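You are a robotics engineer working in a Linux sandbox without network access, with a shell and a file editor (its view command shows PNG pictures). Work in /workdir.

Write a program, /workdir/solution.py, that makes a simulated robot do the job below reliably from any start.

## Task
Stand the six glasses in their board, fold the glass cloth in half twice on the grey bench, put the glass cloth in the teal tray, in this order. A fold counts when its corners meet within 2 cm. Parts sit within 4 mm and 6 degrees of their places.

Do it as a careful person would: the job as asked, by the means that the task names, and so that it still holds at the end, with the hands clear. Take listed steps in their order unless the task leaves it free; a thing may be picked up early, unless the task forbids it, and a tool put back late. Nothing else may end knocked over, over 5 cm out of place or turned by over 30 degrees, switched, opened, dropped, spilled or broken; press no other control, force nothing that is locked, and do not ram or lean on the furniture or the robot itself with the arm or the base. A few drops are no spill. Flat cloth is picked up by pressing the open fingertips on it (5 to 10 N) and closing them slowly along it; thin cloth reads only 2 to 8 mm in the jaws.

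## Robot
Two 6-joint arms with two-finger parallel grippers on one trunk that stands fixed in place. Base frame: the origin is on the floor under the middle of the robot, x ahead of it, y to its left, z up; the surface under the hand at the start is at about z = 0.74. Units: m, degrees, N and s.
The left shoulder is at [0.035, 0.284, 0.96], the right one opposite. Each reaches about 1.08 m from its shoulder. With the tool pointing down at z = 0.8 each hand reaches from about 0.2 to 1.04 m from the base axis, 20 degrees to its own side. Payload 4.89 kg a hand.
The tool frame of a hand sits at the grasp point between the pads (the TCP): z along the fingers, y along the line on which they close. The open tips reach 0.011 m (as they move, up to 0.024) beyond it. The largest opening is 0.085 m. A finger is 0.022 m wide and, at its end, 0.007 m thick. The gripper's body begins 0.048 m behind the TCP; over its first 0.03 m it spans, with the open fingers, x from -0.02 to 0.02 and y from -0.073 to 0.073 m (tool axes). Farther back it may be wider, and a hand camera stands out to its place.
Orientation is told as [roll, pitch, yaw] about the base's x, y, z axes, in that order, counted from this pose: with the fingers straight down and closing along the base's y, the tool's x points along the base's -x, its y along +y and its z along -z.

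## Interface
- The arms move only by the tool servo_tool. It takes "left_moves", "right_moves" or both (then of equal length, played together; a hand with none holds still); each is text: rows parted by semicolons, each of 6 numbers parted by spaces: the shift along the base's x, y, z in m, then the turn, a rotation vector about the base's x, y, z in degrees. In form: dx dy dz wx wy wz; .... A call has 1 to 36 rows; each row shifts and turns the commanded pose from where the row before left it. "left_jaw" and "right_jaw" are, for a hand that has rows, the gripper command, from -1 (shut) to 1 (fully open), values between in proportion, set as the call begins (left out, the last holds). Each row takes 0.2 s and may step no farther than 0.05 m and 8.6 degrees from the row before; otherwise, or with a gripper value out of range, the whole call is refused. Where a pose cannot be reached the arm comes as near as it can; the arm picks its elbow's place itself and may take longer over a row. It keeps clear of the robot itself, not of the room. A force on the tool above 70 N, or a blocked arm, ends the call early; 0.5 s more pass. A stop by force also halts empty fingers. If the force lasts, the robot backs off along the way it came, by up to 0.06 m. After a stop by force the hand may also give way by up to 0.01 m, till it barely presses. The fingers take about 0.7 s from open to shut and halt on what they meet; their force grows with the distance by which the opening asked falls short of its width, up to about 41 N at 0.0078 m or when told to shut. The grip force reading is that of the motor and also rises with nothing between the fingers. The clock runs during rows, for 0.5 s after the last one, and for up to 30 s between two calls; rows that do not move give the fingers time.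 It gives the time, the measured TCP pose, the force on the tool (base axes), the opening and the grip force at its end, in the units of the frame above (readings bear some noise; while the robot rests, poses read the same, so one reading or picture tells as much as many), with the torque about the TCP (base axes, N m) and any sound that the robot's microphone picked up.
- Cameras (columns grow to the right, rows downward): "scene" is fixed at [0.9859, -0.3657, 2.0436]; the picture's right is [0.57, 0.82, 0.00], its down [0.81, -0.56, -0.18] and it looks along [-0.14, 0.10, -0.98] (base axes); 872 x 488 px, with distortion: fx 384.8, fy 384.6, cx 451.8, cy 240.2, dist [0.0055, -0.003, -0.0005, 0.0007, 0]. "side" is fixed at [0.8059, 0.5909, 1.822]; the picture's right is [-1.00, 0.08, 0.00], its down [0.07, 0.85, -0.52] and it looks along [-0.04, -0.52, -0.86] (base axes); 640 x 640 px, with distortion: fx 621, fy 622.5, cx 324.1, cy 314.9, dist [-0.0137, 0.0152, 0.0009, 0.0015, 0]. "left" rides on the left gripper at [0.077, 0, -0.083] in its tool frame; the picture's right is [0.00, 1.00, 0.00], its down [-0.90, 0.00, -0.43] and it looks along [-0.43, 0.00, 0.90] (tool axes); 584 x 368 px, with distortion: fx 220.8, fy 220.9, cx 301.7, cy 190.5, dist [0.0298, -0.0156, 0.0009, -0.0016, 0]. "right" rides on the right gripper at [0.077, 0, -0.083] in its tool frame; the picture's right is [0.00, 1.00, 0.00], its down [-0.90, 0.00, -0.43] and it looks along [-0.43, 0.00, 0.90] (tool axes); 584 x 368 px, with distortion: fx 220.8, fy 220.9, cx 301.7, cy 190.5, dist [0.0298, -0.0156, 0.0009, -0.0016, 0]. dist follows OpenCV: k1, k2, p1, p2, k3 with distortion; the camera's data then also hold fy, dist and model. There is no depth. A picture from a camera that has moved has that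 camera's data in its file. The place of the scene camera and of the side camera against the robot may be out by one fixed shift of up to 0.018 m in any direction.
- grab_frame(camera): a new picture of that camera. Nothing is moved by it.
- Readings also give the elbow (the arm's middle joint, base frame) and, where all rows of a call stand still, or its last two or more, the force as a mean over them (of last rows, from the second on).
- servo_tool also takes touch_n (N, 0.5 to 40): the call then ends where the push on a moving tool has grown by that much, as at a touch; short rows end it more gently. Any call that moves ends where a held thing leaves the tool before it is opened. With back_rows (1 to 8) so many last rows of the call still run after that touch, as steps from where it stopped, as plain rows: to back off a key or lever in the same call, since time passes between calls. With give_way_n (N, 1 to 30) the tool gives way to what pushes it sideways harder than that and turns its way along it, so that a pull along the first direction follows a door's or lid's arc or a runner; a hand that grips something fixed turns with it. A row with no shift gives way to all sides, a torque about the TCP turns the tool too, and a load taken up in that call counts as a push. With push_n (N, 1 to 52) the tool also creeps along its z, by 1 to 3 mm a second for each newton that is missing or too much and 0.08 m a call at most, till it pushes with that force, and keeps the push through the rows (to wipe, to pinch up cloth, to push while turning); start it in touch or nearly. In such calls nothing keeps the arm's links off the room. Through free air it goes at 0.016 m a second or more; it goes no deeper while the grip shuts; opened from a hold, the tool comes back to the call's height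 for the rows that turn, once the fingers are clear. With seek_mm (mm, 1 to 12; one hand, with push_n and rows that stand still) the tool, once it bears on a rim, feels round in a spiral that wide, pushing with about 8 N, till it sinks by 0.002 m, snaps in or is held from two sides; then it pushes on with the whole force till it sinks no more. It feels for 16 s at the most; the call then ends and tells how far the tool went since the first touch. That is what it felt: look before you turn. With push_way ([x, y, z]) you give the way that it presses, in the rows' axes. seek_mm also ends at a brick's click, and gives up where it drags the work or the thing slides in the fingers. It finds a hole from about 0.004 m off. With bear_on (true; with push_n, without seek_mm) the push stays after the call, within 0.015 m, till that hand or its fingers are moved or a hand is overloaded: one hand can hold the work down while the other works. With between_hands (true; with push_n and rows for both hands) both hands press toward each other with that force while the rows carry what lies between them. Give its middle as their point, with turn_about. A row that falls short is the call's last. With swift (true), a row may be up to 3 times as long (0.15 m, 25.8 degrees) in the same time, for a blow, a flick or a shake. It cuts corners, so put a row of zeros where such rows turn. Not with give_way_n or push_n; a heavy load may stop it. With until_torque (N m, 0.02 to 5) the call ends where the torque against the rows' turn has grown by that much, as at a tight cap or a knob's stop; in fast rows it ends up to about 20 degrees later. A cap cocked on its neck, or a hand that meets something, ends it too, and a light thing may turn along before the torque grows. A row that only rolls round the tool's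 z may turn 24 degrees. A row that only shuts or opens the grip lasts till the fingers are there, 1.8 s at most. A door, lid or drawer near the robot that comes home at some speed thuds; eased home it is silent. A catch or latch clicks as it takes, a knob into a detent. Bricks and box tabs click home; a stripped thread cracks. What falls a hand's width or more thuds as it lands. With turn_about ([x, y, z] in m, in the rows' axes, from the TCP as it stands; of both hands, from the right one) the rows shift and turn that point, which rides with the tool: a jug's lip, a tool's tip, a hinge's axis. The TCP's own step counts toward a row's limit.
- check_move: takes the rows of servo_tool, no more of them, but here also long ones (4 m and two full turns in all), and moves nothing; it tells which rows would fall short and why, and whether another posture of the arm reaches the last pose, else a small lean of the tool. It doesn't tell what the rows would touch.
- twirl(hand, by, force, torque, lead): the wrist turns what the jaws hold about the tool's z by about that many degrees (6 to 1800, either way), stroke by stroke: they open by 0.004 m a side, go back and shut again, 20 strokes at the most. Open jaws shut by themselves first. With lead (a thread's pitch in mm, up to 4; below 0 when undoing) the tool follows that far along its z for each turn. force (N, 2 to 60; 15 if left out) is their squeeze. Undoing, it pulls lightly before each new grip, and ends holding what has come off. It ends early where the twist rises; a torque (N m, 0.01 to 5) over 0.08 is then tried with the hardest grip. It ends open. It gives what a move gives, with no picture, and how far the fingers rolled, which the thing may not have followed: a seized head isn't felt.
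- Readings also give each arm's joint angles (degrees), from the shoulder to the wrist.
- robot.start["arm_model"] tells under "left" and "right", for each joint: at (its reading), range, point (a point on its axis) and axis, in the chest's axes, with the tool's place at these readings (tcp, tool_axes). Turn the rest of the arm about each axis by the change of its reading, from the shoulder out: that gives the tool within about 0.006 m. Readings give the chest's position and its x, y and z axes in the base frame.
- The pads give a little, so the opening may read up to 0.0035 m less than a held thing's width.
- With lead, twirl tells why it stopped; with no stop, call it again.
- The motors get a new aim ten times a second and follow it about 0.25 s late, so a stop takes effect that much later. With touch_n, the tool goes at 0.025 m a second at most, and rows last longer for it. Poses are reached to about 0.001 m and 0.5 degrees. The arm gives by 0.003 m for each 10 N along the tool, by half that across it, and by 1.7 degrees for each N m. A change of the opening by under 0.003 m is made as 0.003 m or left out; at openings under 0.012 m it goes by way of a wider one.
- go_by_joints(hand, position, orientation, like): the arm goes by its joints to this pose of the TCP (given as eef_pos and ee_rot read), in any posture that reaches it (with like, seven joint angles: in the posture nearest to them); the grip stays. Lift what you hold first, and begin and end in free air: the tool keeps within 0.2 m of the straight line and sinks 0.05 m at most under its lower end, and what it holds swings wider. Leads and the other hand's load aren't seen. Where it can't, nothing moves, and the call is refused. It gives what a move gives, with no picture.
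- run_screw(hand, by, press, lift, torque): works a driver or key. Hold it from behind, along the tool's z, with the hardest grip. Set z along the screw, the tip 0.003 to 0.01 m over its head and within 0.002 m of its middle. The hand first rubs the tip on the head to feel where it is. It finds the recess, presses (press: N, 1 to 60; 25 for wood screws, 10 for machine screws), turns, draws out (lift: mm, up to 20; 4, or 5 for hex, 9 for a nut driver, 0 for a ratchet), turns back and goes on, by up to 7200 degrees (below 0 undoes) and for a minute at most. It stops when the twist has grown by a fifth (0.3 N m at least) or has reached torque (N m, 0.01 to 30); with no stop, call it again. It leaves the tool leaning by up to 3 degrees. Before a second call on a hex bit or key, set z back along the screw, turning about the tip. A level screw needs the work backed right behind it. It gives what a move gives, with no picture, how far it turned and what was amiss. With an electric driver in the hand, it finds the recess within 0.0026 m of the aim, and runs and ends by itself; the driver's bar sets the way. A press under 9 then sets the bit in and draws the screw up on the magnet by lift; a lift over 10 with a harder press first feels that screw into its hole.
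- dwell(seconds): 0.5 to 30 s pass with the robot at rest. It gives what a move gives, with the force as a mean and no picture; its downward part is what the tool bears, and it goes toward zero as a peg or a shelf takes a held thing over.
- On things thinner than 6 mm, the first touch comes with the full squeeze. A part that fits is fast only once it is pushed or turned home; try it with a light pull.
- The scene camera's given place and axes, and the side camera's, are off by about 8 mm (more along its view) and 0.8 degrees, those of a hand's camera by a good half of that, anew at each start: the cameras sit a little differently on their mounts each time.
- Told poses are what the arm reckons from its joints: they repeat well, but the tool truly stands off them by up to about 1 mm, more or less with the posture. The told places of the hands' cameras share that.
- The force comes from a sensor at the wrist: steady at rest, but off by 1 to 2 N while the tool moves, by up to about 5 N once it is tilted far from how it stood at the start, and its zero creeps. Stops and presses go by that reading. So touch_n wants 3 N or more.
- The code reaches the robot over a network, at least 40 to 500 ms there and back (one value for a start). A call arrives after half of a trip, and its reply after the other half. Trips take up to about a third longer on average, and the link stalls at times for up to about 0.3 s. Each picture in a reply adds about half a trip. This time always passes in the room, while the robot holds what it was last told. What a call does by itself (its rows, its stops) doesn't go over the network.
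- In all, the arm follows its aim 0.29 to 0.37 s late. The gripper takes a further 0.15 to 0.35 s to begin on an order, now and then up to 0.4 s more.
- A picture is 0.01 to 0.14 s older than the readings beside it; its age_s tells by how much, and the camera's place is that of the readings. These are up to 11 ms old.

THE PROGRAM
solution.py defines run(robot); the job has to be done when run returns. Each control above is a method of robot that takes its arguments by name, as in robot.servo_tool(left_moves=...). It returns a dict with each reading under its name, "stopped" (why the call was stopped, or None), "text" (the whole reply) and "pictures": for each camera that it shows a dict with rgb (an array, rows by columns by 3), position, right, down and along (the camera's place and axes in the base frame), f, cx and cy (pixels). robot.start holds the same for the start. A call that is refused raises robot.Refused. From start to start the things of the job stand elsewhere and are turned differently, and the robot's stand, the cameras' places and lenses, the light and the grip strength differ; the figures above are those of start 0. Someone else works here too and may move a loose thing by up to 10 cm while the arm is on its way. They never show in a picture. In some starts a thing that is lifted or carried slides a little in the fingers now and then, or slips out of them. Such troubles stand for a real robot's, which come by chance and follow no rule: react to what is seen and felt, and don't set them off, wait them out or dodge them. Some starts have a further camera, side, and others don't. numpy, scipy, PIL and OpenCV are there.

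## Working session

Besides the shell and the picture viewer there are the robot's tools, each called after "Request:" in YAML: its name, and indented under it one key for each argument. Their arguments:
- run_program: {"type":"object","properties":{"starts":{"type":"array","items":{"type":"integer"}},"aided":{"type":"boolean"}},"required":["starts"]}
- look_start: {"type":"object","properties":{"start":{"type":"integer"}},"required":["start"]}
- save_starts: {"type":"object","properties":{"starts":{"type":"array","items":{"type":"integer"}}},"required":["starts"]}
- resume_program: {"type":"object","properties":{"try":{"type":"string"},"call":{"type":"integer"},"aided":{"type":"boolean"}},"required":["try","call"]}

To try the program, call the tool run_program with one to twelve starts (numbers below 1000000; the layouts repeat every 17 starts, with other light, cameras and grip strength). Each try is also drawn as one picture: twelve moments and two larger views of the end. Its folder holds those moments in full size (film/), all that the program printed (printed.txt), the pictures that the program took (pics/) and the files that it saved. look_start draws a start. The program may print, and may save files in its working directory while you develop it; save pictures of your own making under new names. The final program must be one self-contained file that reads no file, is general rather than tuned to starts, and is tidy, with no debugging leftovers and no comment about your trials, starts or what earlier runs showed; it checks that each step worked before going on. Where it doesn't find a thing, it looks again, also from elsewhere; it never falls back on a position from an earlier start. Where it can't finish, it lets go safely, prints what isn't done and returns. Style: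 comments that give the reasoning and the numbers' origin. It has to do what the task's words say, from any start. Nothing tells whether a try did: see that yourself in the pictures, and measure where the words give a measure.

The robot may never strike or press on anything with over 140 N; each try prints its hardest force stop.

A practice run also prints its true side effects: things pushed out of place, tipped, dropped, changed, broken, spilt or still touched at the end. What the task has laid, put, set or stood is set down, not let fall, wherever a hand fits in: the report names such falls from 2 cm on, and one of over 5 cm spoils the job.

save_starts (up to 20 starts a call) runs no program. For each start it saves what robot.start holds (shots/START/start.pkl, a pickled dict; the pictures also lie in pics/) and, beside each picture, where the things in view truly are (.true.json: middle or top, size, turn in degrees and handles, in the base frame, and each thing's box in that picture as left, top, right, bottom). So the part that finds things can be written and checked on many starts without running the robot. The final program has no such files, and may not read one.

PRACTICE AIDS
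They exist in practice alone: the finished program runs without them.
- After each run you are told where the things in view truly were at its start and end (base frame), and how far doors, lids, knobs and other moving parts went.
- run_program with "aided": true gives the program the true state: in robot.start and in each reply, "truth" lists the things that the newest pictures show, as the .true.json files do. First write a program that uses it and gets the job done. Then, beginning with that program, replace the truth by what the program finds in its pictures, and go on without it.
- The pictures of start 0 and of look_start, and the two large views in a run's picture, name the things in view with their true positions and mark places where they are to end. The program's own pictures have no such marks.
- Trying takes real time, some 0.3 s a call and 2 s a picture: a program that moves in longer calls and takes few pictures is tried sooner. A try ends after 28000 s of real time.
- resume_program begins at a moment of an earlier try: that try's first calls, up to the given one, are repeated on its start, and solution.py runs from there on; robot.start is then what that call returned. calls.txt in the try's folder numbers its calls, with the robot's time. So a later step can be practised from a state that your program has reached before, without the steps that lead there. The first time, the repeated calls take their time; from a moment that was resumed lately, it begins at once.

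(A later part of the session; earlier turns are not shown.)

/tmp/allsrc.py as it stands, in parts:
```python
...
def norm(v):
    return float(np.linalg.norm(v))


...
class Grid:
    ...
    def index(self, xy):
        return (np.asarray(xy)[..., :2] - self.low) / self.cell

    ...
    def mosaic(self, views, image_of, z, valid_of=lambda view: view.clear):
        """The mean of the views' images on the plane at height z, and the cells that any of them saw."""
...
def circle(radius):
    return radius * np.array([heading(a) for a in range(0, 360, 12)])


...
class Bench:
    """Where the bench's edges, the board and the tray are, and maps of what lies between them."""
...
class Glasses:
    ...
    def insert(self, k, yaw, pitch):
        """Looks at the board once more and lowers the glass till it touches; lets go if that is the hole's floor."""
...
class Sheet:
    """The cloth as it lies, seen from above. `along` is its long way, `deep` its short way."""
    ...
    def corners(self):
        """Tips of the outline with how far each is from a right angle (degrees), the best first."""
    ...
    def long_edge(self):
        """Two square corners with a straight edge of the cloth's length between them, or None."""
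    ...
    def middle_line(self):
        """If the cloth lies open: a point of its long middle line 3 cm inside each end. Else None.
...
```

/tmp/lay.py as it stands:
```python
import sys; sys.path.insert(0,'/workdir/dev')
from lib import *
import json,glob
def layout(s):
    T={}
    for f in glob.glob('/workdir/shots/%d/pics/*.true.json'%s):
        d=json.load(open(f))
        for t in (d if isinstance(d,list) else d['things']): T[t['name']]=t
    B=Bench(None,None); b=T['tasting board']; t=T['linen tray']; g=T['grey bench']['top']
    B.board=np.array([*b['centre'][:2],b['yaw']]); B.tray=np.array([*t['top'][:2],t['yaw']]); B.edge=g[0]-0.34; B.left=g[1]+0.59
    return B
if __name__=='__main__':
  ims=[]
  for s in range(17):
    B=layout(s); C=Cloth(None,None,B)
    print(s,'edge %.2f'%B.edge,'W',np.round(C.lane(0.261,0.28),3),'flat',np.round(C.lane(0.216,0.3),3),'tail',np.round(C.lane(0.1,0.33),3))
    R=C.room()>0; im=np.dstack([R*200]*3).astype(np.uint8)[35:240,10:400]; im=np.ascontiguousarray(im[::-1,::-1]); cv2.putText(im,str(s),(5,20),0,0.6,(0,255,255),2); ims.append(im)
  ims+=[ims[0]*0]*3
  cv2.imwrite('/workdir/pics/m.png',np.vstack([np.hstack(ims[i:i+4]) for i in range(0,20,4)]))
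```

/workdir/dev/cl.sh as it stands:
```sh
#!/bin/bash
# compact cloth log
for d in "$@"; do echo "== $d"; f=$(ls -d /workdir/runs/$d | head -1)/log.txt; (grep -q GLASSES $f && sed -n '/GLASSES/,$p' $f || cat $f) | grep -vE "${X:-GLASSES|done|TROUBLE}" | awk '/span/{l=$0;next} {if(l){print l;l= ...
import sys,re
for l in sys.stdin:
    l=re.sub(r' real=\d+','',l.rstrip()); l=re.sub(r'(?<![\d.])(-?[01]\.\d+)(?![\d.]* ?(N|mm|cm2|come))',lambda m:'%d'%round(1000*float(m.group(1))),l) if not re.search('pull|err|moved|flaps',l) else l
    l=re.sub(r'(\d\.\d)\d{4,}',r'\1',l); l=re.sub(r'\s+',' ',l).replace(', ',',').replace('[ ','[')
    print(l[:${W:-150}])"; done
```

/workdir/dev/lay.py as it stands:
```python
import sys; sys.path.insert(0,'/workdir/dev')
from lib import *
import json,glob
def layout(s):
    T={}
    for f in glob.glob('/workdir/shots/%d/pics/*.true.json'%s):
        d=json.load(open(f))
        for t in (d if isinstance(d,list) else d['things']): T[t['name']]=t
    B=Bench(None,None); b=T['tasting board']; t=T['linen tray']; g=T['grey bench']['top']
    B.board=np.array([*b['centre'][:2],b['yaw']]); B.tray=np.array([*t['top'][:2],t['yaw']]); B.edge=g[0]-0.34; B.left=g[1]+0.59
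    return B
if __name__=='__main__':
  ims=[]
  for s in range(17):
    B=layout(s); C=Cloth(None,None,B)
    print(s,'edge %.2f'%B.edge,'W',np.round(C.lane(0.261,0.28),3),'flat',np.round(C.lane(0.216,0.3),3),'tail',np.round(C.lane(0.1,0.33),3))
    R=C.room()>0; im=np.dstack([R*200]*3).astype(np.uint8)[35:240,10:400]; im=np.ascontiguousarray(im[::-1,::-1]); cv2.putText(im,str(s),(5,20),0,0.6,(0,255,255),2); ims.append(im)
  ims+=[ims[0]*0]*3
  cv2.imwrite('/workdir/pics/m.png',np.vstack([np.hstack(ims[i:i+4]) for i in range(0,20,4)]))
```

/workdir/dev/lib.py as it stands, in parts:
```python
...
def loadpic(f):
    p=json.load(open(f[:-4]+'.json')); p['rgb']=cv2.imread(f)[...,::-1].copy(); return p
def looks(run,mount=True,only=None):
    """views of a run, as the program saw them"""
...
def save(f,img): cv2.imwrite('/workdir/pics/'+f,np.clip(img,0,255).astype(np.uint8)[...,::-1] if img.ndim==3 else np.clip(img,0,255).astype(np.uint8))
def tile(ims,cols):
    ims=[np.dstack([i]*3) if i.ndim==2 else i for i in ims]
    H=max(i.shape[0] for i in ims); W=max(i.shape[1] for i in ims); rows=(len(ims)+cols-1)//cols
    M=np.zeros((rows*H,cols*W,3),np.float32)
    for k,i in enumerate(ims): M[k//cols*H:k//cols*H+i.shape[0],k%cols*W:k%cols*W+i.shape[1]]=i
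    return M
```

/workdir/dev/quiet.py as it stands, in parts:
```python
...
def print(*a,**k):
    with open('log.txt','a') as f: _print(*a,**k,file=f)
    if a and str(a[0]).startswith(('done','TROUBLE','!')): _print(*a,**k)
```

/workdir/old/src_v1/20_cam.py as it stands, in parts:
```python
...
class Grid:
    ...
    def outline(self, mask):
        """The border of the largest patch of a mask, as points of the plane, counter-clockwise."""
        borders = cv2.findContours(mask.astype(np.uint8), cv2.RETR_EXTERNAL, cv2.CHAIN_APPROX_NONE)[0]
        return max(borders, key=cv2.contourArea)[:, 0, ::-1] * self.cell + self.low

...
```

```bash
cd /workdir; cat dev/lib.py; ls runs/050_start58/pics | tail -80 | grep png | tr '\n' ' '; X='GLASSES|done|TROUBLE|moved\?|lane|lines' W=150 bash dev/cl.sh 050_start52 050_start53 050_start55 050_start57 050_start61
```

```text
import glob,json,pickle,os,sys
_src=''.join(open(f).read() for f in sorted(glob.glob('/workdir/src/[0-8]*.py')))
open('/tmp/allsrc.py','w').write(_src); exec(compile(_src,'/tmp/allsrc.py','exec'))
np.set_printoptions(precision=4,suppress=True,linewidth=160)
def loadpic(f):
    p=json.load(open(f[:-4]+'.json')); p['rgb']=cv2.imread(f)[...,::-1].copy(); return p
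def looks(run,mount=True,only=None):
    """views of a run, as the program saw them"""
    d=glob.glob('/workdir/runs/'+run)[0]; out=[]
    F={h:[f for f in sorted(glob.glob(d+'/pics/*_%s.png'%h),key=lambda x:int(os.path.basename(x).split('_')[0])) if '/000_' not in f] for h in HANDS}
    J=[json.loads(l) for l in open(d+'/looks.jsonl')]
    for h in HANDS:
        P=np.array([json.load(open(f[:-4]+'.json'))['position'] for f in F[h]]); k=0
        for j in [j for j in J if j['hand']==h]:
            t=np.array(j['tool']); c=t[:3]+axes(t)@CAMERA
            while k<len(P)-1 and norm(P[k]-c)>0.014: k+=1
            j['file']=F[h][k]; k=min(k+1,len(P)-1)
    for j in J:
        if only is not None and j['n'] not in only: continue
        f=j['file']
        v=View(j['hand'],loadpic(f),np.array(j['tool']),j['opening'])
        if mount: v.set_mount(np.array(j['mount']))
        v.develop(np.array(j['grey'],np.float32)); v.j=j; v.file=f; v.n=j['n']; out.append(v)
    return out
def truth(s):
    T={}; G=[]
    for c in ('scene','side','left','right'):
        for t in json.load(open(f'/workdir/shots/{s%17}/pics/000_{c}.true.json'))['things']:
            if t['name']=='tasting glass':
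                if t['centre'] not in G: G.append(t['centre'])
            else: T[t['name']]=t
    T['glasses']=np.array(G); return T
def save(f,img): cv2.imwrite('/workdir/pics/'+f,np.clip(img,0,255).astype(np.uint8)[...,::-1] if img.ndim==3 else np.clip(img,0,255).astype(np.uint8))
def tile(ims,cols):
    ims=[np.dstack([i]*3) if i.ndim==2 else i for i in ims]
    H=max(i.shape[0] for i in ims); W=max(i.shape[1] for i in ims); rows=(len(ims)+cols-1)//cols
    M=np.zeros((rows*H,cols*W,3),np.float32)
    for k,i in enumerate(ims): M[k//cols*H:k//cols*H+i.shape[0],k%cols*W:k%cols*W+i.shape[1]]=i
    return M
307_left.png 308_right.png 311_left.png 312_right.png 317_scene.png 318_left.png 319_right.png 322_left.png 327_scene.png 328_left.png 330_scene.png 335_scene.png 340_right.png 342_right.png 344_left.png 345_right.png 351_right.png 354_scene.png 358_scene.png 363_right.png 365_right.png 367_left.png 368_right.png 374_right.png 377_scene.png 381_scene.png 386_right.png 388_right.png 390_left.png 391_right.png 397_right.png 399_scene.png 403_scene.png 408_right.png 410_right.png 413_right.png 428_scene.png 430_left.png 437_right.png 440_right.png == 050_start52
[117 t=187] found [[627,-133,755],[708,-169,742],[681,-213,808],[557,-341,741]] open 240 top 808
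 flat? crooked 49 depth 0..0.165 width [0. 0. 0. 122 170 218 248 263 254]
 corner [626 -157] -69
 pinch w35 right 4.8 mm 9.9 N
[128 t=216] tail [[867,-350,922],[873,-381,874],[569,-296,741],[649,-218,741]] open 320 top 985
 tail [571 -296] 101 length 281
[137 t=237] found [[874,-307,755],[853,-352,741],[569,-296,741],[649,-217,741]] open 330 top 799
 corner [596 -293 ] 11
 pinch w35 right 2.0 mm 10.1 N
[148 t=263] tail [[490,-228,742],[570,-358,741],[869,-354,970],[698,-357,772]] open 340 top 970
 tail [491 -227] 96 length 375
 pinch w35 left 2.4 mm 8.1 N
 span 0.508 pull 1.7
[171 t=297] taut [[556,262,1079],[567,68,864],[559,-301,1079],[556,-109,857]] open 110 top 1079
[175 t=308] drawn [[696,251,757],[490,63,741],[699,-310,757],[486,-120,741]] open 560 top 759
[180 t=316] found [[700,252,759],[487,72,741],[729,-274,743],[487,-110,741]] open 570 top 759
 flaps [[[0.489,0.074],[0.723,-0.271]],[[0.486,-0.109],[0.705,0.255]]] [-0.15 1. ] 0.425 98.0
 pinch w35 left 3.2 mm 8.6 N right 2.7 mm 8.0 N
 span 0.380 pull 1.8
[193 t=340] taut [[570,202,1092],[577,184,864],[539,-233,812],[550,-217,1056]] open 130 top 1097
[197 t=351] drawn [[750,191,771],[522,189,741],[481,-242,741],[724,-225,744]] open 820 top 777
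[202 t=359] found [[779,195,741],[534,190,741],[482,-241,741],[744,-220,767]] open 880 top 767
 flat? crooked 11 depth 142..0.300 width [402 408 412 418 422 425 431 436 432]
 corner [500 -223 ] 50
 pinch w35 right 2.0 mm 14.7 N
[212 t=384] tail [[486,-191,741],[586,-227,741],[872,-357,962],[745,-263,763]] open 350 top 968
 tail [487 -193] 94 length 391
 pinch w35 left 2.4 mm 7.6 N
 span 0.513 pull 1.6
[234 t=421] taut [[563,259,1059],[564,76,866],[559,-300,1071],[576,-124,873]] open 110 top 1080
[238 t=432] drawn [[690,258,741],[488,77,741],[698,-298,748],[487,-125,741]] open 580 top 757
[243 t=439] found [[695,248,744],[488,77,741],[697,-288,746],[487,-125,741]] open 590 top 756
 flaps [[[0.49,0.079],[0.699,-0.291]],[[0.487,-0.126],[0.7,0.249]]] [0.98 -0.37] 0.425 102.4
 pinch w35 left 6.0 mm 6.6 N right 4.4 mm 8.0 N
 span 0.371 pull 1.5
[254 t=461] taut [[533,196,817],[551,175,1052],[555,-245,1069],[595,-206,859]] open 140 top 1085
[258 t=472] drawn [[483,193,743],[723,172,745],[734,-242,748],[528,-240,741]] open 810 top 764
[263 t=480] found [[483,193,743],[721,169,744],[766,-234,751],[528,-240,741]] open 820 top 764
 flat? crooked 10 depth 240..0.272 width [408 412 416 419 422 429 433 437 437]
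 pinch w35 left 2.4 mm 5.5 N right 3.2 mm 7.7 N
 span 0.407 pull 2.9
[275 t=502] taut [[556,203,1067],[580,185,827],[557,-239,816],[551,-231,1057]] open 90 top 1079
[279 t=513] drawn [[736,191,746],[489,185,741],[485,-246,741],[725,-240,742]] open 880 top 759
[284 t=520] found [[730,186,758],[489,185,741],[485,-246,741],[720,-237,743]] open 890 top 759
== 050_start53
[127 t=228] found [[606,121,758],[689,69,742],[659,37,802],[529,-84,741]] open 240 top 802
 flat? crooked 45 depth 0..0.170 width [0. 0. 0. 127 180 208 228 246 234]
 corner [606 94] -78
 pinch w35 right 4.5 mm 8.5 N
[139 t=260] tail [[854,-169,947],[883,-175,881],[591,-129,760],[666,1,743]] open 220 top 992
 tail [594 -131] 85 length 253
[148 t=282] found gaps [-36 11 17]@[852 -171] [-77 -132 15]@[666 2] open 240 top 809
 corner [622 -116] 20
 pinch w35 right 3.5 mm 9.0 N
[159 t=314] tail [[480,-75,751],[587,-97,741],[876,-157,975],[816,-99,741]] open 250 top 975
 tail [479 -77] 65 length 374
 pinch w35 left 3.2 mm 7.9 N
 span 0.485 pull 1.9
[181 t=354] taut [[542,250,1094],[568,68,884],[560,-297,1081],[547,-102,889]] open 130 top 1094
[185 t=366] drawn [[682,428,772],[512,246,741],[700,-114,760],[508,73,744]] open 480 top 772
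[190 t=375] found [[724,411,760],[517,243,741],[712,-110,741],[507,69,744]] open 510 top 761
 flaps [[[0.518,0.246],[0.705,-0.111]],[[0.504,0.072],[0.729,0.42]]] [-0.2 0.96] 0.414 100.8
!mishap there is no room to pinch the cloth
[199 t=386] found [[724,411,760],[517,243,741],[712,-110,741],[507,69,744]] open 510 top 761
 flat? crooked 65 depth 0..0.205 width [0. 0. 392 452 414 381 352 319 288]
 corner [530 73 ] 7
 pinch w35 right 2.4 mm 8.1 N
[210 t=418] tail [[560,-120,741],[516,33,741],[755,-149,743],[854,-139,936]] open 320 top 969
 tail [516 31] 95 length 373
 pinch w35 left 0.0 mm 7.9 N
 pinch w39 left 0.3 mm 8.2 N
 pinch w43 left 0.8 mm 8.3 N
 pinch w47 left 1.9 mm 8.1 N
 span 0.513 pull 2.0
[252 t=499] taut [[572,75,879],[561,262,1057],[570,-115,870],[563,-285,1050]] open 170 top 1085
[256 t=511] drawn [[502,247,741],[682,427,741],[495,52,745],[685,-100,741]] open 550 top 770
[261 t=520] found [[493,266,741],[703,431,744],[501,58,743],[733,-68,741]] open 570 top 767
 flaps [[[0.492,0.269],[0.732,-0.07]],[[0.5,0.059],[0.71,0.432]]] [0.98 -0.01] 0.415 97.7
 pinch w35 left 1.9 mm 6.1 N right 2.4 mm 7.7 N
 span 0.372 pull 3.2
[273 t=546] taut [[548,181,1069],[544,182,801],[542,-248,819],[540,-236,1083]] open 60 top 1091
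[277 t=558] drawn [[727,273,749],[473,272,741],[488,-162,745],[721,-144,762]] open 880 top 770
[282 t=568] found [[755,268,759],[475,272,741],[488,-162,745],[765,-152,759]] open 950 top 762
== 050_start55
[117 t=179] found [[756,-17,757],[821,-86,742],[796,-139,777],[582,-183,742]] open 270 top 800
 flat? crooked 55 depth 0..0.191 width [0. 0. 0. 136 167 206 236 244 254]
 corner [609 -181 ] 9
 pinch w35 right 1.2 mm 8.9 N
 pinch w39 right 2.8 mm 8.3 N
[134 t=216] tail [[672,-181,742],[584,-201,741],[909,-179,743],[972,-291,979]] open 270 top 979
 tail [586 -197] 104 length 369
 pinch w35 left 1.9 mm 8.2 N
 span 0.465 pull 1.5
[153 t=245] taut [[664,112,918],[650,213,984],[672,-141,837],[657,-284,1076]] open 160 top 1082
[157 t=256] drawn [[648,76,742],[737,198,741],[570,-190,742],[798,-323,755]] open 580 top 769
[162 t=264] found [[660,70,743],[763,182,741],[567,-203,742],[822,-316,764]] open 600 top 764
 flaps [[[0.623,-0.07],[0.822,-0.325]],[[0.566,-0.202],[0.765,0.182]]] [0.4 -0.96] 0.324 180.8
[171 t=272] found [[660,70,743],[763,182,741],[567,-203,742],[822,-316,764]] open 600 top 764
 flat? crooked 28 depth 105..0.266 width [221 278 329 405 422 426 430 431 432]
 corner [590 -192] 21
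 pinch w35 right 2.5 mm 8.3 N
[182 t=299] tail [[609,-185,743],[669,-201,741],[965,-289,974],[890,-182,745]] open 350 top 974
 tail [607 -138] 105 length 367
 pinch w35 left 6.8 mm 9.2 N
 span 0.469 pull 1.7
[201 t=327] taut [[649,209,1058],[665,102,882],[658,-279,1081],[695,-104,849]] open 160 top 1082
[205 t=338] drawn [[783,167,744],[610,62,741],[795,-318,760],[574,-141,741]] open 530 top 765
[210 t=346] found [[773,165,763],[604,71,741],[806,-291,764],[576,-134,741]] open 560 top 766
 flaps [[[0.606,0.074],[0.81,-0.294]],[[0.575,-0.132],[0.8,0.197]]] [0.96 -0. ] 0.420 98.0
 pinch w35 left 1.9 mm 8.2 N right 2.8 mm 7.8 N
 span 0.356 pull 2.0
[221 t=367] taut [[667,190,818],[647,168,1057],[654,-247,1083],[670,-184,801]] open 140 top 1084
[225 t=379] drawn [[581,142,742],[823,126,744],[853,-280,770],[581,-284,741]] open 870 top 770
[230 t=386] found [[581,143,742],[816,124,744],[864,-278,771],[583,-284,741]] open 890 top 771
 flat? crooked 3 depth 268..0.278 width [434 436 436 437 438 437 437 436 432]
[230 t=386] line err across/along [-5. -5.1] [-4.4 -3.4] open 0.89 top 0.771
 left aim 4.0 right aim -7.5 pinch w35 left 2.5 mm 8.1 N true [-128 73] moved [18 -16] right 1.9 mm 7.1 N true [-89 134] moved [41 -17]
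[242 t=399] hung gaps [25 -11 13]@[732 145] [4 -8 1]@[742 -280 ] open 120 top 918
[246 t=409] drawn gaps [2 1 4]@[595 155] [-2 6 0]@[592 -275] open 500 top 762
[251 t=417] found gaps [2 1 4]@[595 155] [-2 7 0]@[591 -274] open 510 top 752
 oversize [-4. -4. -2. -1. -1. 2. 2. 1. 1.] [4. 3. 1. 1. 1. 2. 1. 1. -0. -0. 1. 1. 1. -0. 1.]
[251 t=417] centre err along 1.4 across -7.8 open 0.51 top 0.752
 left aim 3.0 right aim -1.0 pinch w45 left 4.0 mm 8.3 N true [-202 -199 196 189] moved [16 20 -21 -21] right 2.5 mm 7.5 N true [-198 -191 200 197] mo
[263 t=438] hung gaps [-9 5 3]@[602 -64] [108 45 0]@[743 -38] open 90 top 992
[268 t=453] drawn gaps [-1 -13 3]@[584 -42] [20 -125 5]@[545 123] open 310 top 765
[273 t=464] found gaps [-3 -15 1]@[580 -44] [19 -127 3]@[543 124] open 330 top 766
 oversize [14. 9. 8. 5. -1. -4. -2. -10. -32.] [72. 66. 61. 57. 54. 50. 46. 43. 37. 32. 31. 26. 21. 18. 12.]
 close 275
 flat? crooked 72 depth 0..0.224 width [0. 0. 222 224 239 233 229 222 222]
 corner [778 -33] -43
 pinch w35 right 1.9 mm 7.7 N
[285 t=489] tail [[965,-279,802],[785,-179,750],[772,-114,741],[865,-220,757]] open 210 top 966
 tail [775 -120] 59 length 232
[294 t=507] found [[980,-298,741],[792,-173,751],[778,-111,742],[869,-222,751]] open 260 top 797
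== 050_start57
[125 t=208] found [[635,-50,754],[726,-95,742],[684,-134,787],[541,-268,749]] open 260 top 805
 flat? crooked 45 depth 0..0.173 width [0. 0. 0. 156 192 209 240 253 252]
 corner [740 -144] 16
 pinch w35 right 3.2 mm 8.3 N
[135 t=235] tail [[537,-192,743],[715,-147,741],[793,-247,969],[738,-228,741]] open 250 top 972
 tail [537 -192 ] 79 length 318
[144 t=254] found [[538,-191,742],[715,-147,741],[807,-249,795],[738,-228,741]] open 310 top 796
 corner [569 -194] 0
 pinch w35 right 2.0 mm 9.5 N
[155 t=282] tail [[875,-276,964],[774,-234,741],[551,-37,765],[571,-276,744]] open 370 top 968
 tail [549 -34] 64 length 373
 pinch w35 left 5.6 mm 8.9 N
 span 0.462 pull 1.5
[175 t=318] taut [[556,-284,1069],[545,-72,887],[560,258,1077],[555,105,895]] open 150 top 1093
[179 t=329] drawn [[696,-212,748],[509,-5,750],[700,327,757],[524,176,741]] open 470 top 771
[184 t=337] found [[715,-196,747],[508,0,750],[710,329,754],[524,181,741]] open 500 top 768
 flaps [[[0.525,0.182],[0.716,-0.196]],[[0.509,-0.001],[0.714,0.334]]] [0.11 0.73] 0.393 109.5
 pinch w35 left 3.2 mm 7.1 N right 6.0 mm 8.9 N
 span 0.356 pull 3.8
[198 t=365] taut [[546,-233,819],[550,-211,1054],[554,191,1092],[592,166,892]] open 130 top 1103
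[202 t=377] drawn [[476,-113,741],[696,-66,747],[707,327,770],[525,315,741]] open 740 top 782
[207 t=385] found [[477,-112,741],[755,-61,762],[757,316,754],[525,315,741]] open 800 top 765
 flat? crooked 83 depth 0..0.301 width [378 383 390 398 404 410 422 428 383]
 corner [538 293] -63
 pinch w35 right 0.0 mm 8.1 N
 pinch w39 right 1.6 mm 7.1 N
!mishap the cloth slipped from the fingers
[231 t=438] found [[466,-94,741],[746,-61,762],[759,325,746],[516,327,741]] open 820 top 765
 flat? crooked 16 depth 92..0.299 width [394 398 399 401 404 408 411 420 408]
 corner [482 -72] 51
 pinch w35 right 1.6 mm 7.7 N
 [239 t=455.7] STOP stopped in row 18 (right hand): the held thing left the tool; the commanded pose is now th
!mishap stopped in row 18 (right hand): the held thing left the tool; the commanded pose is now the measured one
[248 t=471] found gaps [19 -32 8]@[588 21] [-215 -113 0]@[485 37] open 180 top 811
 flat? crooked 44 depth 0..0.147 width [0. 0. 0. 0. 0. 0. 0. 213 211]
 corner [547 23] -10
 pinch w35 right 5.2 mm 8.2 N
[258 t=498] tail [[867,-253,980],[859,-265,914],[576,-217,741],[583,-229,741]] open 290 top 990
 tail [626 -93 ] 108 length 277
[267 t=517] found gaps [-40 4 1]@[888 -263] [7 -12 0]@[583 -229] open 330 top 800
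 corner [637 -110] -63
 pinch w35 right 2.0 mm 6.0 N
[278 t=547] tail gaps [11 42 0]@[557 -207] [-110 46 10]@[830 -197] open 320 top 968
 tail [587 -96 ] 108 length 307
[287 t=569] found gaps [11 42 0]@[557 -207] [-86 129 3]@[864 -166] open 410 top 791
== 050_start61
[117 t=208] found [[619,-50,751],[695,-106,742],[664,-147,794],[468,-236,741]] open 260 top 801
 flat? crooked 50 depth 0..0.164 width [0. 0. 0. 116 161 229 243 262 263]
 corner [495 -230] 15
 pinch w35 right 1.1 mm 8.9 N
 pinch w39 right 1.7 mm 3.8 N
[135 t=246] tail [[629,-239,741],[488,-313,744],[741,-411,741],[870,-415,973]] open 380 top 973
 tail [488 -314] 101 length 369
 pinch w35 left 1.7 mm 8.5 N
!mishap the cloth slipped from the fingers
[158 t=294] found [[622,-78,741],[600,42,742],[537,-74,757],[601,-261,756]] open 260 top 792
 flat? crooked 62 depth 0..0.164 width [0. 0. 0. 142 165 206 248 292 324]
 corner [655 -82] -19
 pinch w35 right 2.8 mm 8.2 N
[168 t=321] tail [[793,-414,741],[724,-329,741],[798,-369,864],[844,-436,769]] open 130 top 978
 tail [772 -262] 104 length 158
[177 t=341] found [[787,-421,741],[724,-328,741],[811,-363,755],[852,-437,741]] open 170 top 803
 corner [778 -282] -79
 pinch w35 right 2.5 mm 8.9 N
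[188 t=376] tail [[845,-397,800],[826,-381,907],[592,-267,741],[573,-247,752]] open 370 top 967
 tail [563 -250] 122 length 322
[197 t=400] found [[871,-389,745],[815,-376,749],[591,-267,741],[573,-247,752]] open 410 top 787
 corner [586 -262 ] -56
 pinch w35 right 0.0 mm 8.7 N
 pinch w39 right 1.7 mm 7.8 N
 [211 t=427.0] STOP stopped in row 19 (right hand): the held thing left the tool; the commanded pose is now th
!mishap stopped in row 19 (right hand): the held thing left the tool; the commanded pose is now the measured one
[220 t=439] found gaps [-39 -15 5]@[812 -316] [-57 0 7]@[525 -237] open 310 top 797
 flat? crooked 71 depth 0..0.189 width [0. 0. 0. 104 140 333 322 310 254]
 corner [538 -254] -52
 pinch w35 right 0.0 mm 7.8 N
 pinch w39 right 0.0 mm 7.3 N
 pinch w43 right 0.0 mm 9.3 N
 pinch w47 right 2.5 mm 6.6 N
[249 t=511] tail [[652,-191,741],[478,-365,757],[767,-393,745],[842,-396,974]] open 380 top 974
 tail [475 -367] 97 length 374
 pinch w35 left 2.8 mm 8.1 N
 span 0.478 pull 1.9
[269 t=546] taut [[563,85,872],[559,240,1089],[562,-92,862],[556,-251,1084]] open 160 top 1089
[273 t=558] drawn [[500,82,744],[699,238,767],[495,-100,746],[697,-249,763]] open 540 top 772
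[278 t=566] found [[495,92,744],[714,241,741],[499,-97,745],[719,-236,763]] open 570 top 766
```

```bash
cd /workdir; cat > dev/v1.py <<'E'
import sys; sys.path.insert(0,'/workdir/dev')
from lib import *
ims=[]
for run,lo,hi in (('050_start54',238,248),('050_start55',252,262),('050_start59',265,275)):
    V=[v for v in looks(run,only=range(lo,hi+1))]
    print(run,[(v.n,v.hand,round(v.opening,4)) for v in V])
    for v in V[-2:]: ims.append(cv2.resize(loadpic(v.file)['rgb'][120:368,150:450],None,fx=2,fy=2,interpolation=cv2.INTER_CUBIC))
save('a.png',tile(ims,2))
E
python3 dev/v1.py
```

```text
050_start54 [(239, 'left', 0.0452), (240, 'right', 0.0449), (246, 'left', 0.0032), (247, 'right', 0.0036)]
050_start55 [(253, 'left', 0.045), (254, 'right', 0.0453), (260, 'left', 0.004), (261, 'right', 0.0025)]
050_start59 [(266, 'left', 0.0452), (267, 'right', 0.0452), (273, 'left', 0.004), (274, 'right', 0.0056)]
```

View /workdir/pics/a.png

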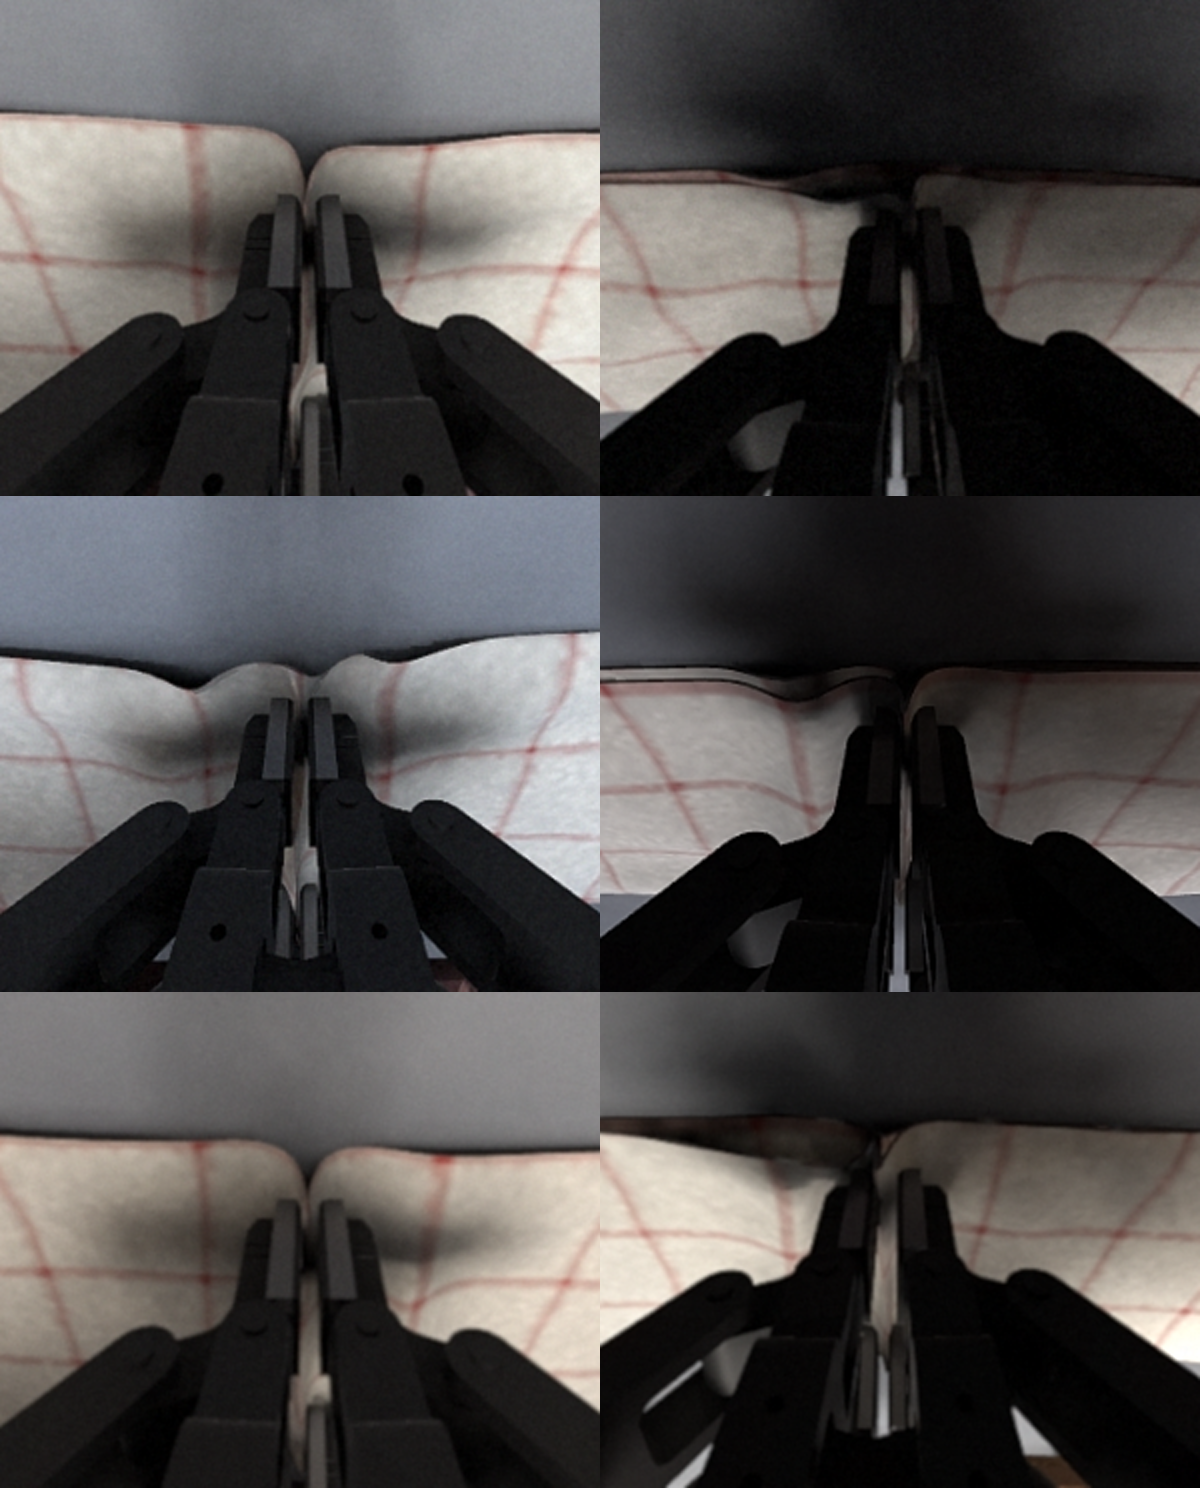

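```bash
cd /workdir; cat > dev/v1.py <<'E'
import sys; sys.path.insert(0,'/workdir/dev')
from lib import *
ims=[]
for run,ns in (('050_start54',(261,283)),('050_start58',(305,)),('050_start55',(275,)),('050_start51',(297,319)),('050_start60',(275,)),('050_start62',(324,346)),('050_start59',(288,))):
    for v in looks(run,only=ns):
        im=loadpic(v.file)['rgb'][:330,60:540].astype(np.float32); im*=220/np.percentile(im,95); im=np.ascontiguousarray(im)
        cv2.putText(im,'%s %d'%(run[-2:],v.n),(5,20),0,0.7,(255,255,0),2); ims.append(im)
save('a.png',tile(ims,3))
E
python3 dev/v1.py
```

```text
(no output)
```

View /workdir/pics/a.png

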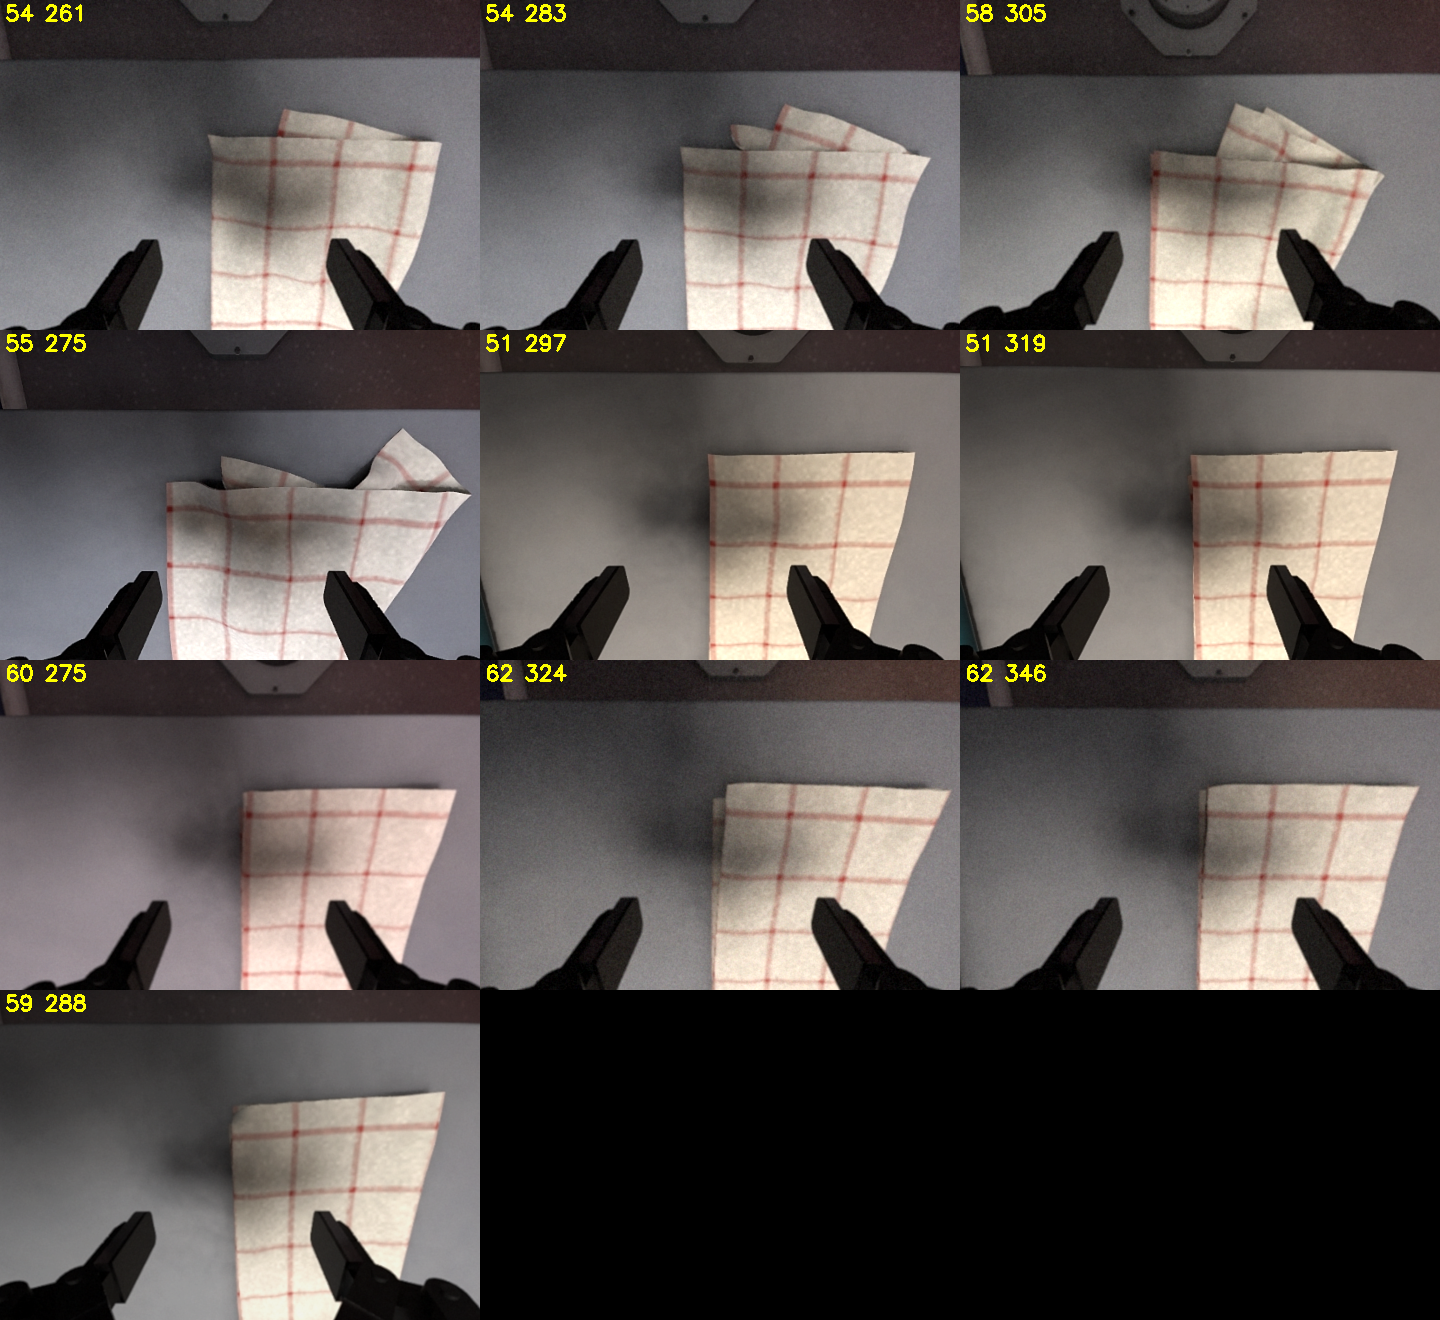

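```bash
cd /workdir; grep -h "out of reach" runs/050_start59/log.txt | cut -c1-600; cat > dev/v2.py <<'E'
import sys; sys.path.insert(0,'/workdir/dev')
from lib import *
import lay,builtins
def sheet(run,n,k=2):
    s=int(run.split('start')[1]); V=looks(run,only=range(n-k+1,n+1)); L=lay.layout(s%17)
    B=Bench(None,None); B.board,B.tray,B.edge,B.left=L.board,L.tray,L.edge,L.left
    m=np.mean([v.tool[:2] for v in V],0)
    return Sheet(B,V,m),V,B
def draw(S,V,txt):
    im=np.dstack([S.grid.mosaic(V,lambda v:v.rgb[...,c],S.z)[0] for c in range(3)]); im*=220/np.percentile(im[S.mask],90); im=np.ascontiguousarray(np.clip(im,0,255).astype(np.uint8))
    for p in S.outline[::3]: cv2.circle(im,tuple(S.grid.index(p)[::-1].astype(int).tolist()),0,(0,255,0),-1)
    for miss,t in S.corners()[:5]:
        q=tuple(S.grid.index(t)[::-1].astype(int).tolist()); cv2.circle(im,q,4,(255,0,0),1); cv2.putText(im,'%.0f'%miss,q,0,0.5,(255,255,0),1)
    im=np.ascontiguousarray(im[60:400]); cv2.putText(im,txt,(5,20),0,0.7,(255,255,0),2); return im
if __name__=='__main__':
    ims=[]
    for a in sys.argv[1:]:
        r,n=a.split(':'); run=r if '_' in r else '050_start'+r
        S,V,B=sheet(run,int(n)); ims.append(draw(S,V,a)); print(a,S.middle_line() is not None,S.long_edge() is not None)
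    save('a.png',tile(ims,3))
E
python3 dev/v2.py 52:202 52:263 52:284 57:207 57:231 58:220 55:162 56:239 53:190 | grep -v flat
```

```text
   [298] ['right hand out of reach, approached as far as the arm can: row 7 (row 7: joint 3 at its end (1 is at the shoulder); short by 0.03 m and 0.0 ']
52:202 False False
52:263 False True
52:284 True True
57:207 False False
57:231 False False
58:220 False True
55:162 False False
56:239 False False
53:190 False False
```

View /workdir/pics/a.png

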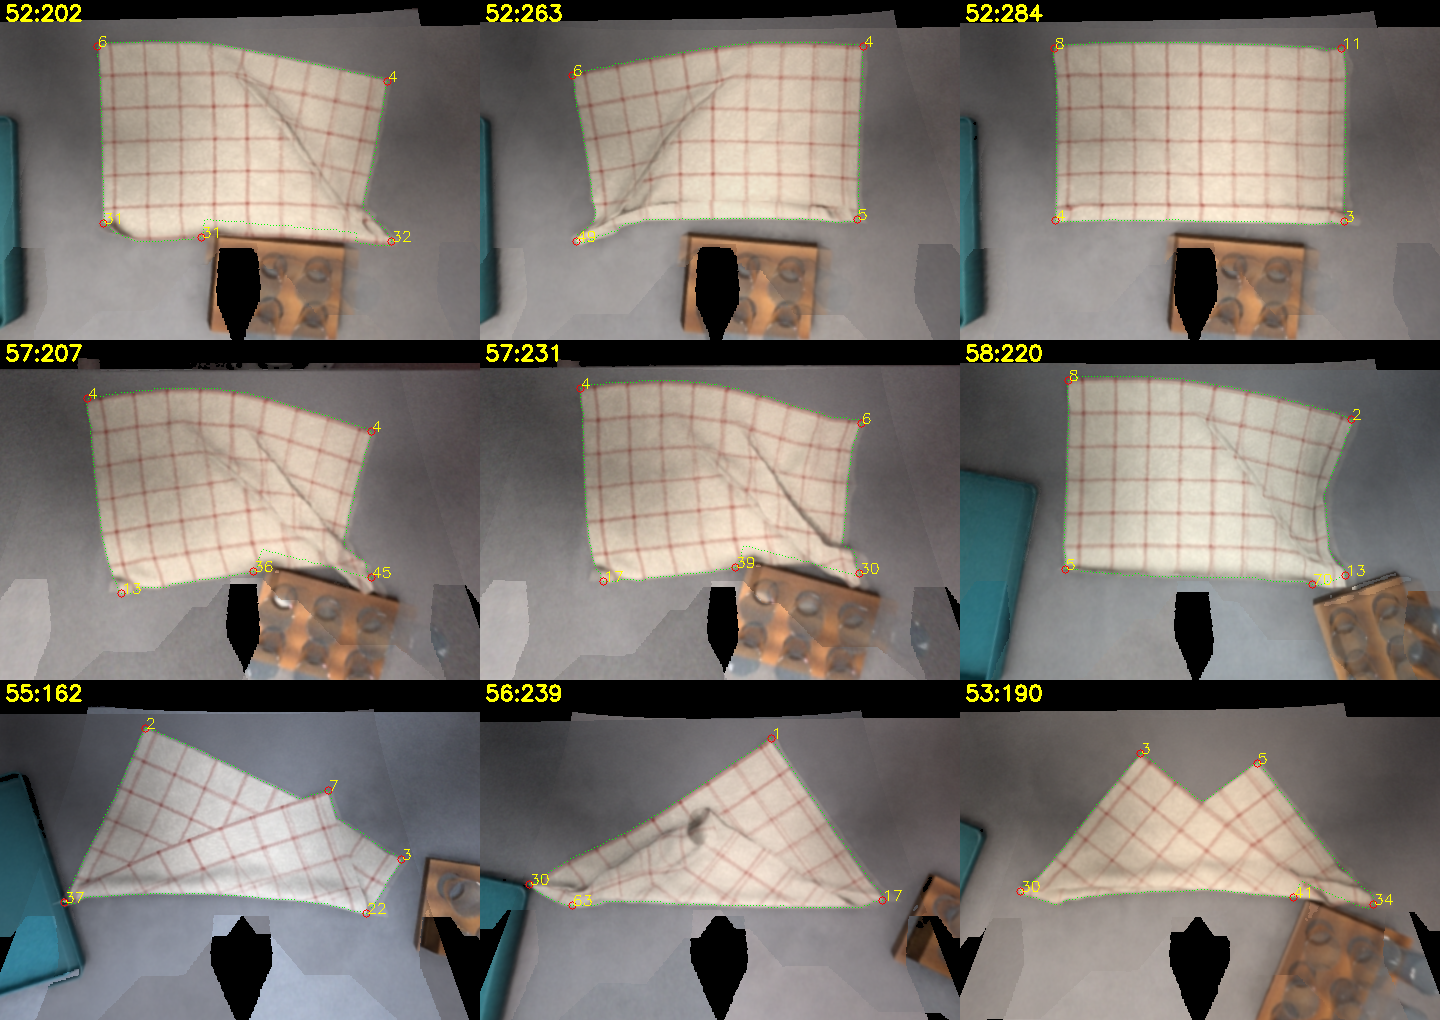

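```bash
cd /workdir; cat > dev/ps.py <<'E'
import glob,re,collections,numpy as np
S=collections.defaultdict(list)
for f in sorted(glob.glob('runs/0[45][0-9]_*/log.txt')):
    if int(f[5:8])<42: continue
    ctx=None;k=0
    for l in open(f):
        if re.match(r'\s+corner',l): ctx='first';k=0
        elif re.match(r'\s+tail',l): ctx='tailtip';k=0
        elif 'flaps' in l: ctx='flap';k=0
        elif 'flat?' in l: ctx='edge';k=0
        elif '] line' in l: ctx='line';k=0
        elif '] centre' in l: ctx='strip'+f[5:8];k=0
        m=re.search(r'pinch w(\d+)',l)
        if m and ctx:
            for h,w in re.findall(r'(left|right) ([\d.]+) mm',l): S[(ctx,int(m.group(1)),k>0)].append(float(w))
            k+=1
for key in sorted(S):
    v=np.array(S[key]); print(key,len(v),'ok %.2f'%np.mean(v>1.85),np.sort(v).round(1).tolist() if len(v)<22 else np.percentile(v,[5,15,25,50,75,95]).round(1))
E
python3 dev/ps.py; grep -h "out of reach" -r runs/050_start59/calls.txt runs/050_start59/printed.txt | cut -c1-500; cat dev/aid.py | head -60
```

```text
('edge', 35, False) 14 ok 1.00 [2.3, 2.4, 2.5, 2.7, 2.7, 2.8, 2.9, 3.2, 3.2, 3.6, 4.0, 4.0, 4.4, 4.4]
('first', 35, False) 72 ok 0.79 [0.  1.4 2.  2.5 4.3 7.7]
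('first', 39, True) 10 ok 0.40 [0.0, 1.5, 1.6, 1.6, 1.7, 1.7, 2.0, 2.4, 2.7, 2.8]
('first', 43, True) 1 ok 0.00 [0.0]
('first', 47, True) 1 ok 1.00 [2.5]
('flap', 35, False) 40 ok 0.97 [1.9 2.  2.4 2.8 3.8 7.7]
('flap', 39, True) 1 ok 1.00 [4.5]
('line', 35, False) 30 ok 1.00 [2.  2.3 2.4 2.4 2.4 3.8]
('strip046', 45, False) 8 ok 1.00 [2.4, 3.2, 3.5, 3.6, 3.6, 3.6, 4.0, 4.4]
('strip046', 49, True) 1 ok 1.00 [7.2]
('strip049', 45, False) 2 ok 1.00 [2.7, 7.5]
('strip050', 36, True) 2 ok 1.00 [4.3, 4.8]
('strip050', 39, True) 4 ok 1.00 [2.4, 4.1, 4.3, 7.2]
('strip050', 42, True) 6 ok 1.00 [2.4, 3.2, 4.1, 4.1, 6.0, 6.4]
('strip050', 45, False) 14 ok 1.00 [2.4, 2.4, 2.5, 2.9, 3.2, 3.6, 4.0, 4.0, 4.1, 4.4, 4.5, 4.8, 5.6, 7.2]
('tailtip', 35, False) 31 ok 0.68 [0.  0.6 1.6 2.1 2.7 4.8]
('tailtip', 39, True) 6 ok 0.17 [0.0, 0.3, 0.7, 0.9, 1.2, 1.9]
('tailtip', 43, True) 5 ok 0.40 [0.3, 0.8, 1.6, 1.9, 2.7]
('tailtip', 47, True) 2 ok 1.00 [1.9, 3.1]

import time, json, pickle
np.set_printoptions(precision=4,suppress=True,linewidth=200)
class Spy:
    """dev only: passes calls on, keeps the truth, logs"""
    def __init__(s,r):
        s.r=r; s.start=r.start; s.Refused=r.Refused; s.T={}; s.last=[]; s.note(r.start); s.t0=time.time(); s.n=0; s.t=r.start.get('t') or 0
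    def note(s,o):
        if o.get('truth'):
            s.last=o['truth']
            for t in o['truth']: s.T[t['name']]=t
    def __getattr__(s,n):
        f=getattr(s.r,n)
        def g(**k):
            o=f(**k); s.note(o); s.n+=1; s.t=o.get('t') or s.t
            if o.get('stopped') and 'as much as was asked' not in o['stopped']: print('   [%d t=%.1f]'%(s.n,s.t),'STOP',o['stopped'][:90])
            snd=[l[:140] for l in o.get('text','').split('\n') if 'sound' in l or 'heard' in l or 'short' in l or 'could not' in l]
            if snd: print('   [%d]'%s.n,snd)
            return o
        return g
    def things(s,name): return [t for t in s.last if t['name']==name]
_look=Eyes.look
def _logged(self,hand):
    v=_look(self,hand); r=self.arms.robot
    with open('looks.jsonl','a') as f: f.write(json.dumps(dict(n=r.n,t=r.t,hand=hand,tool=v.tool.tolist(),opening=v.opening,mount=list(self.mount[hand]),grey=self.grey[hand].tolist(),truth=r.last))+'\n')
    return v
Eyes.look=_logged
```

```bash
cd /workdir; cat > dev/dist.py <<'E'
import glob,json,numpy as np
for f in sorted(glob.glob('runs/0[345][0-9]_*/looks.jsonl')):
    last={}
    for l in open(f):
        j=json.loads(l)
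        for t in j['truth'] or []:
            if t['name'] in('teal tray','tasting board'):
                c=np.array(t['centre'][:2])
                if t['name'] in last and np.linalg.norm(c-last[t['name']][0])>0.012: print(f[5:18],t['name'],(c-last[t['name']][0]).round(3),'between',last[t['name']][1],(j['n'],round(j['t'])))
                last[t['name']]=(c,(j['n'],round(j['t'])))
E
python3 dev/dist.py; grep -c . runs/050_start56/log.txt; grep -E "STOP|slipped" runs/050_start5[68]/log.txt | cut -c1-130 | head
```

```text
039_start12/l tasting board [-0.044  0.017] between (98, 161) (103, 171)
039_start12/l tasting board [-0.034  0.015] between (129, 217) (134, 228)
039_start12/l tasting board [-0.025  0.007] between (150, 258) (155, 268)
039_start4/lo tasting board [0.014 0.049] between (49, 74) (54, 82)
039_start8/lo tasting board [-0.026  0.004] between (32, 55) (39, 69)
040_start8/lo tasting board [-0.027  0.005] between (30, 55) (37, 70)
045_start25/l tasting board [-0.03   0.005] between (30, 56) (37, 71)
046_start25/l tasting board [-0.037  0.007] between (30, 56) (37, 72)
050_start56/l teal tray [ 0.054 -0.022] between (211, 378) (238, 426)
050_start59/l tasting board [-0.031  0.006] between (30, 63) (37, 80)
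151
runs/050_start56/log.txt:   [37 t=62.5] STOP stopped in row 8 (left hand): the held thing left the tool; the commanded pose is now
runs/050_start56/log.txt:   [256 t=452.8] STOP stopped in row 21 (right hand): the held thing left the tool; the commanded pose is
runs/050_start56/log.txt:   [293 t=531.8] STOP stopped in row 19 (right hand): the held thing left the tool; the commanded pose is
```

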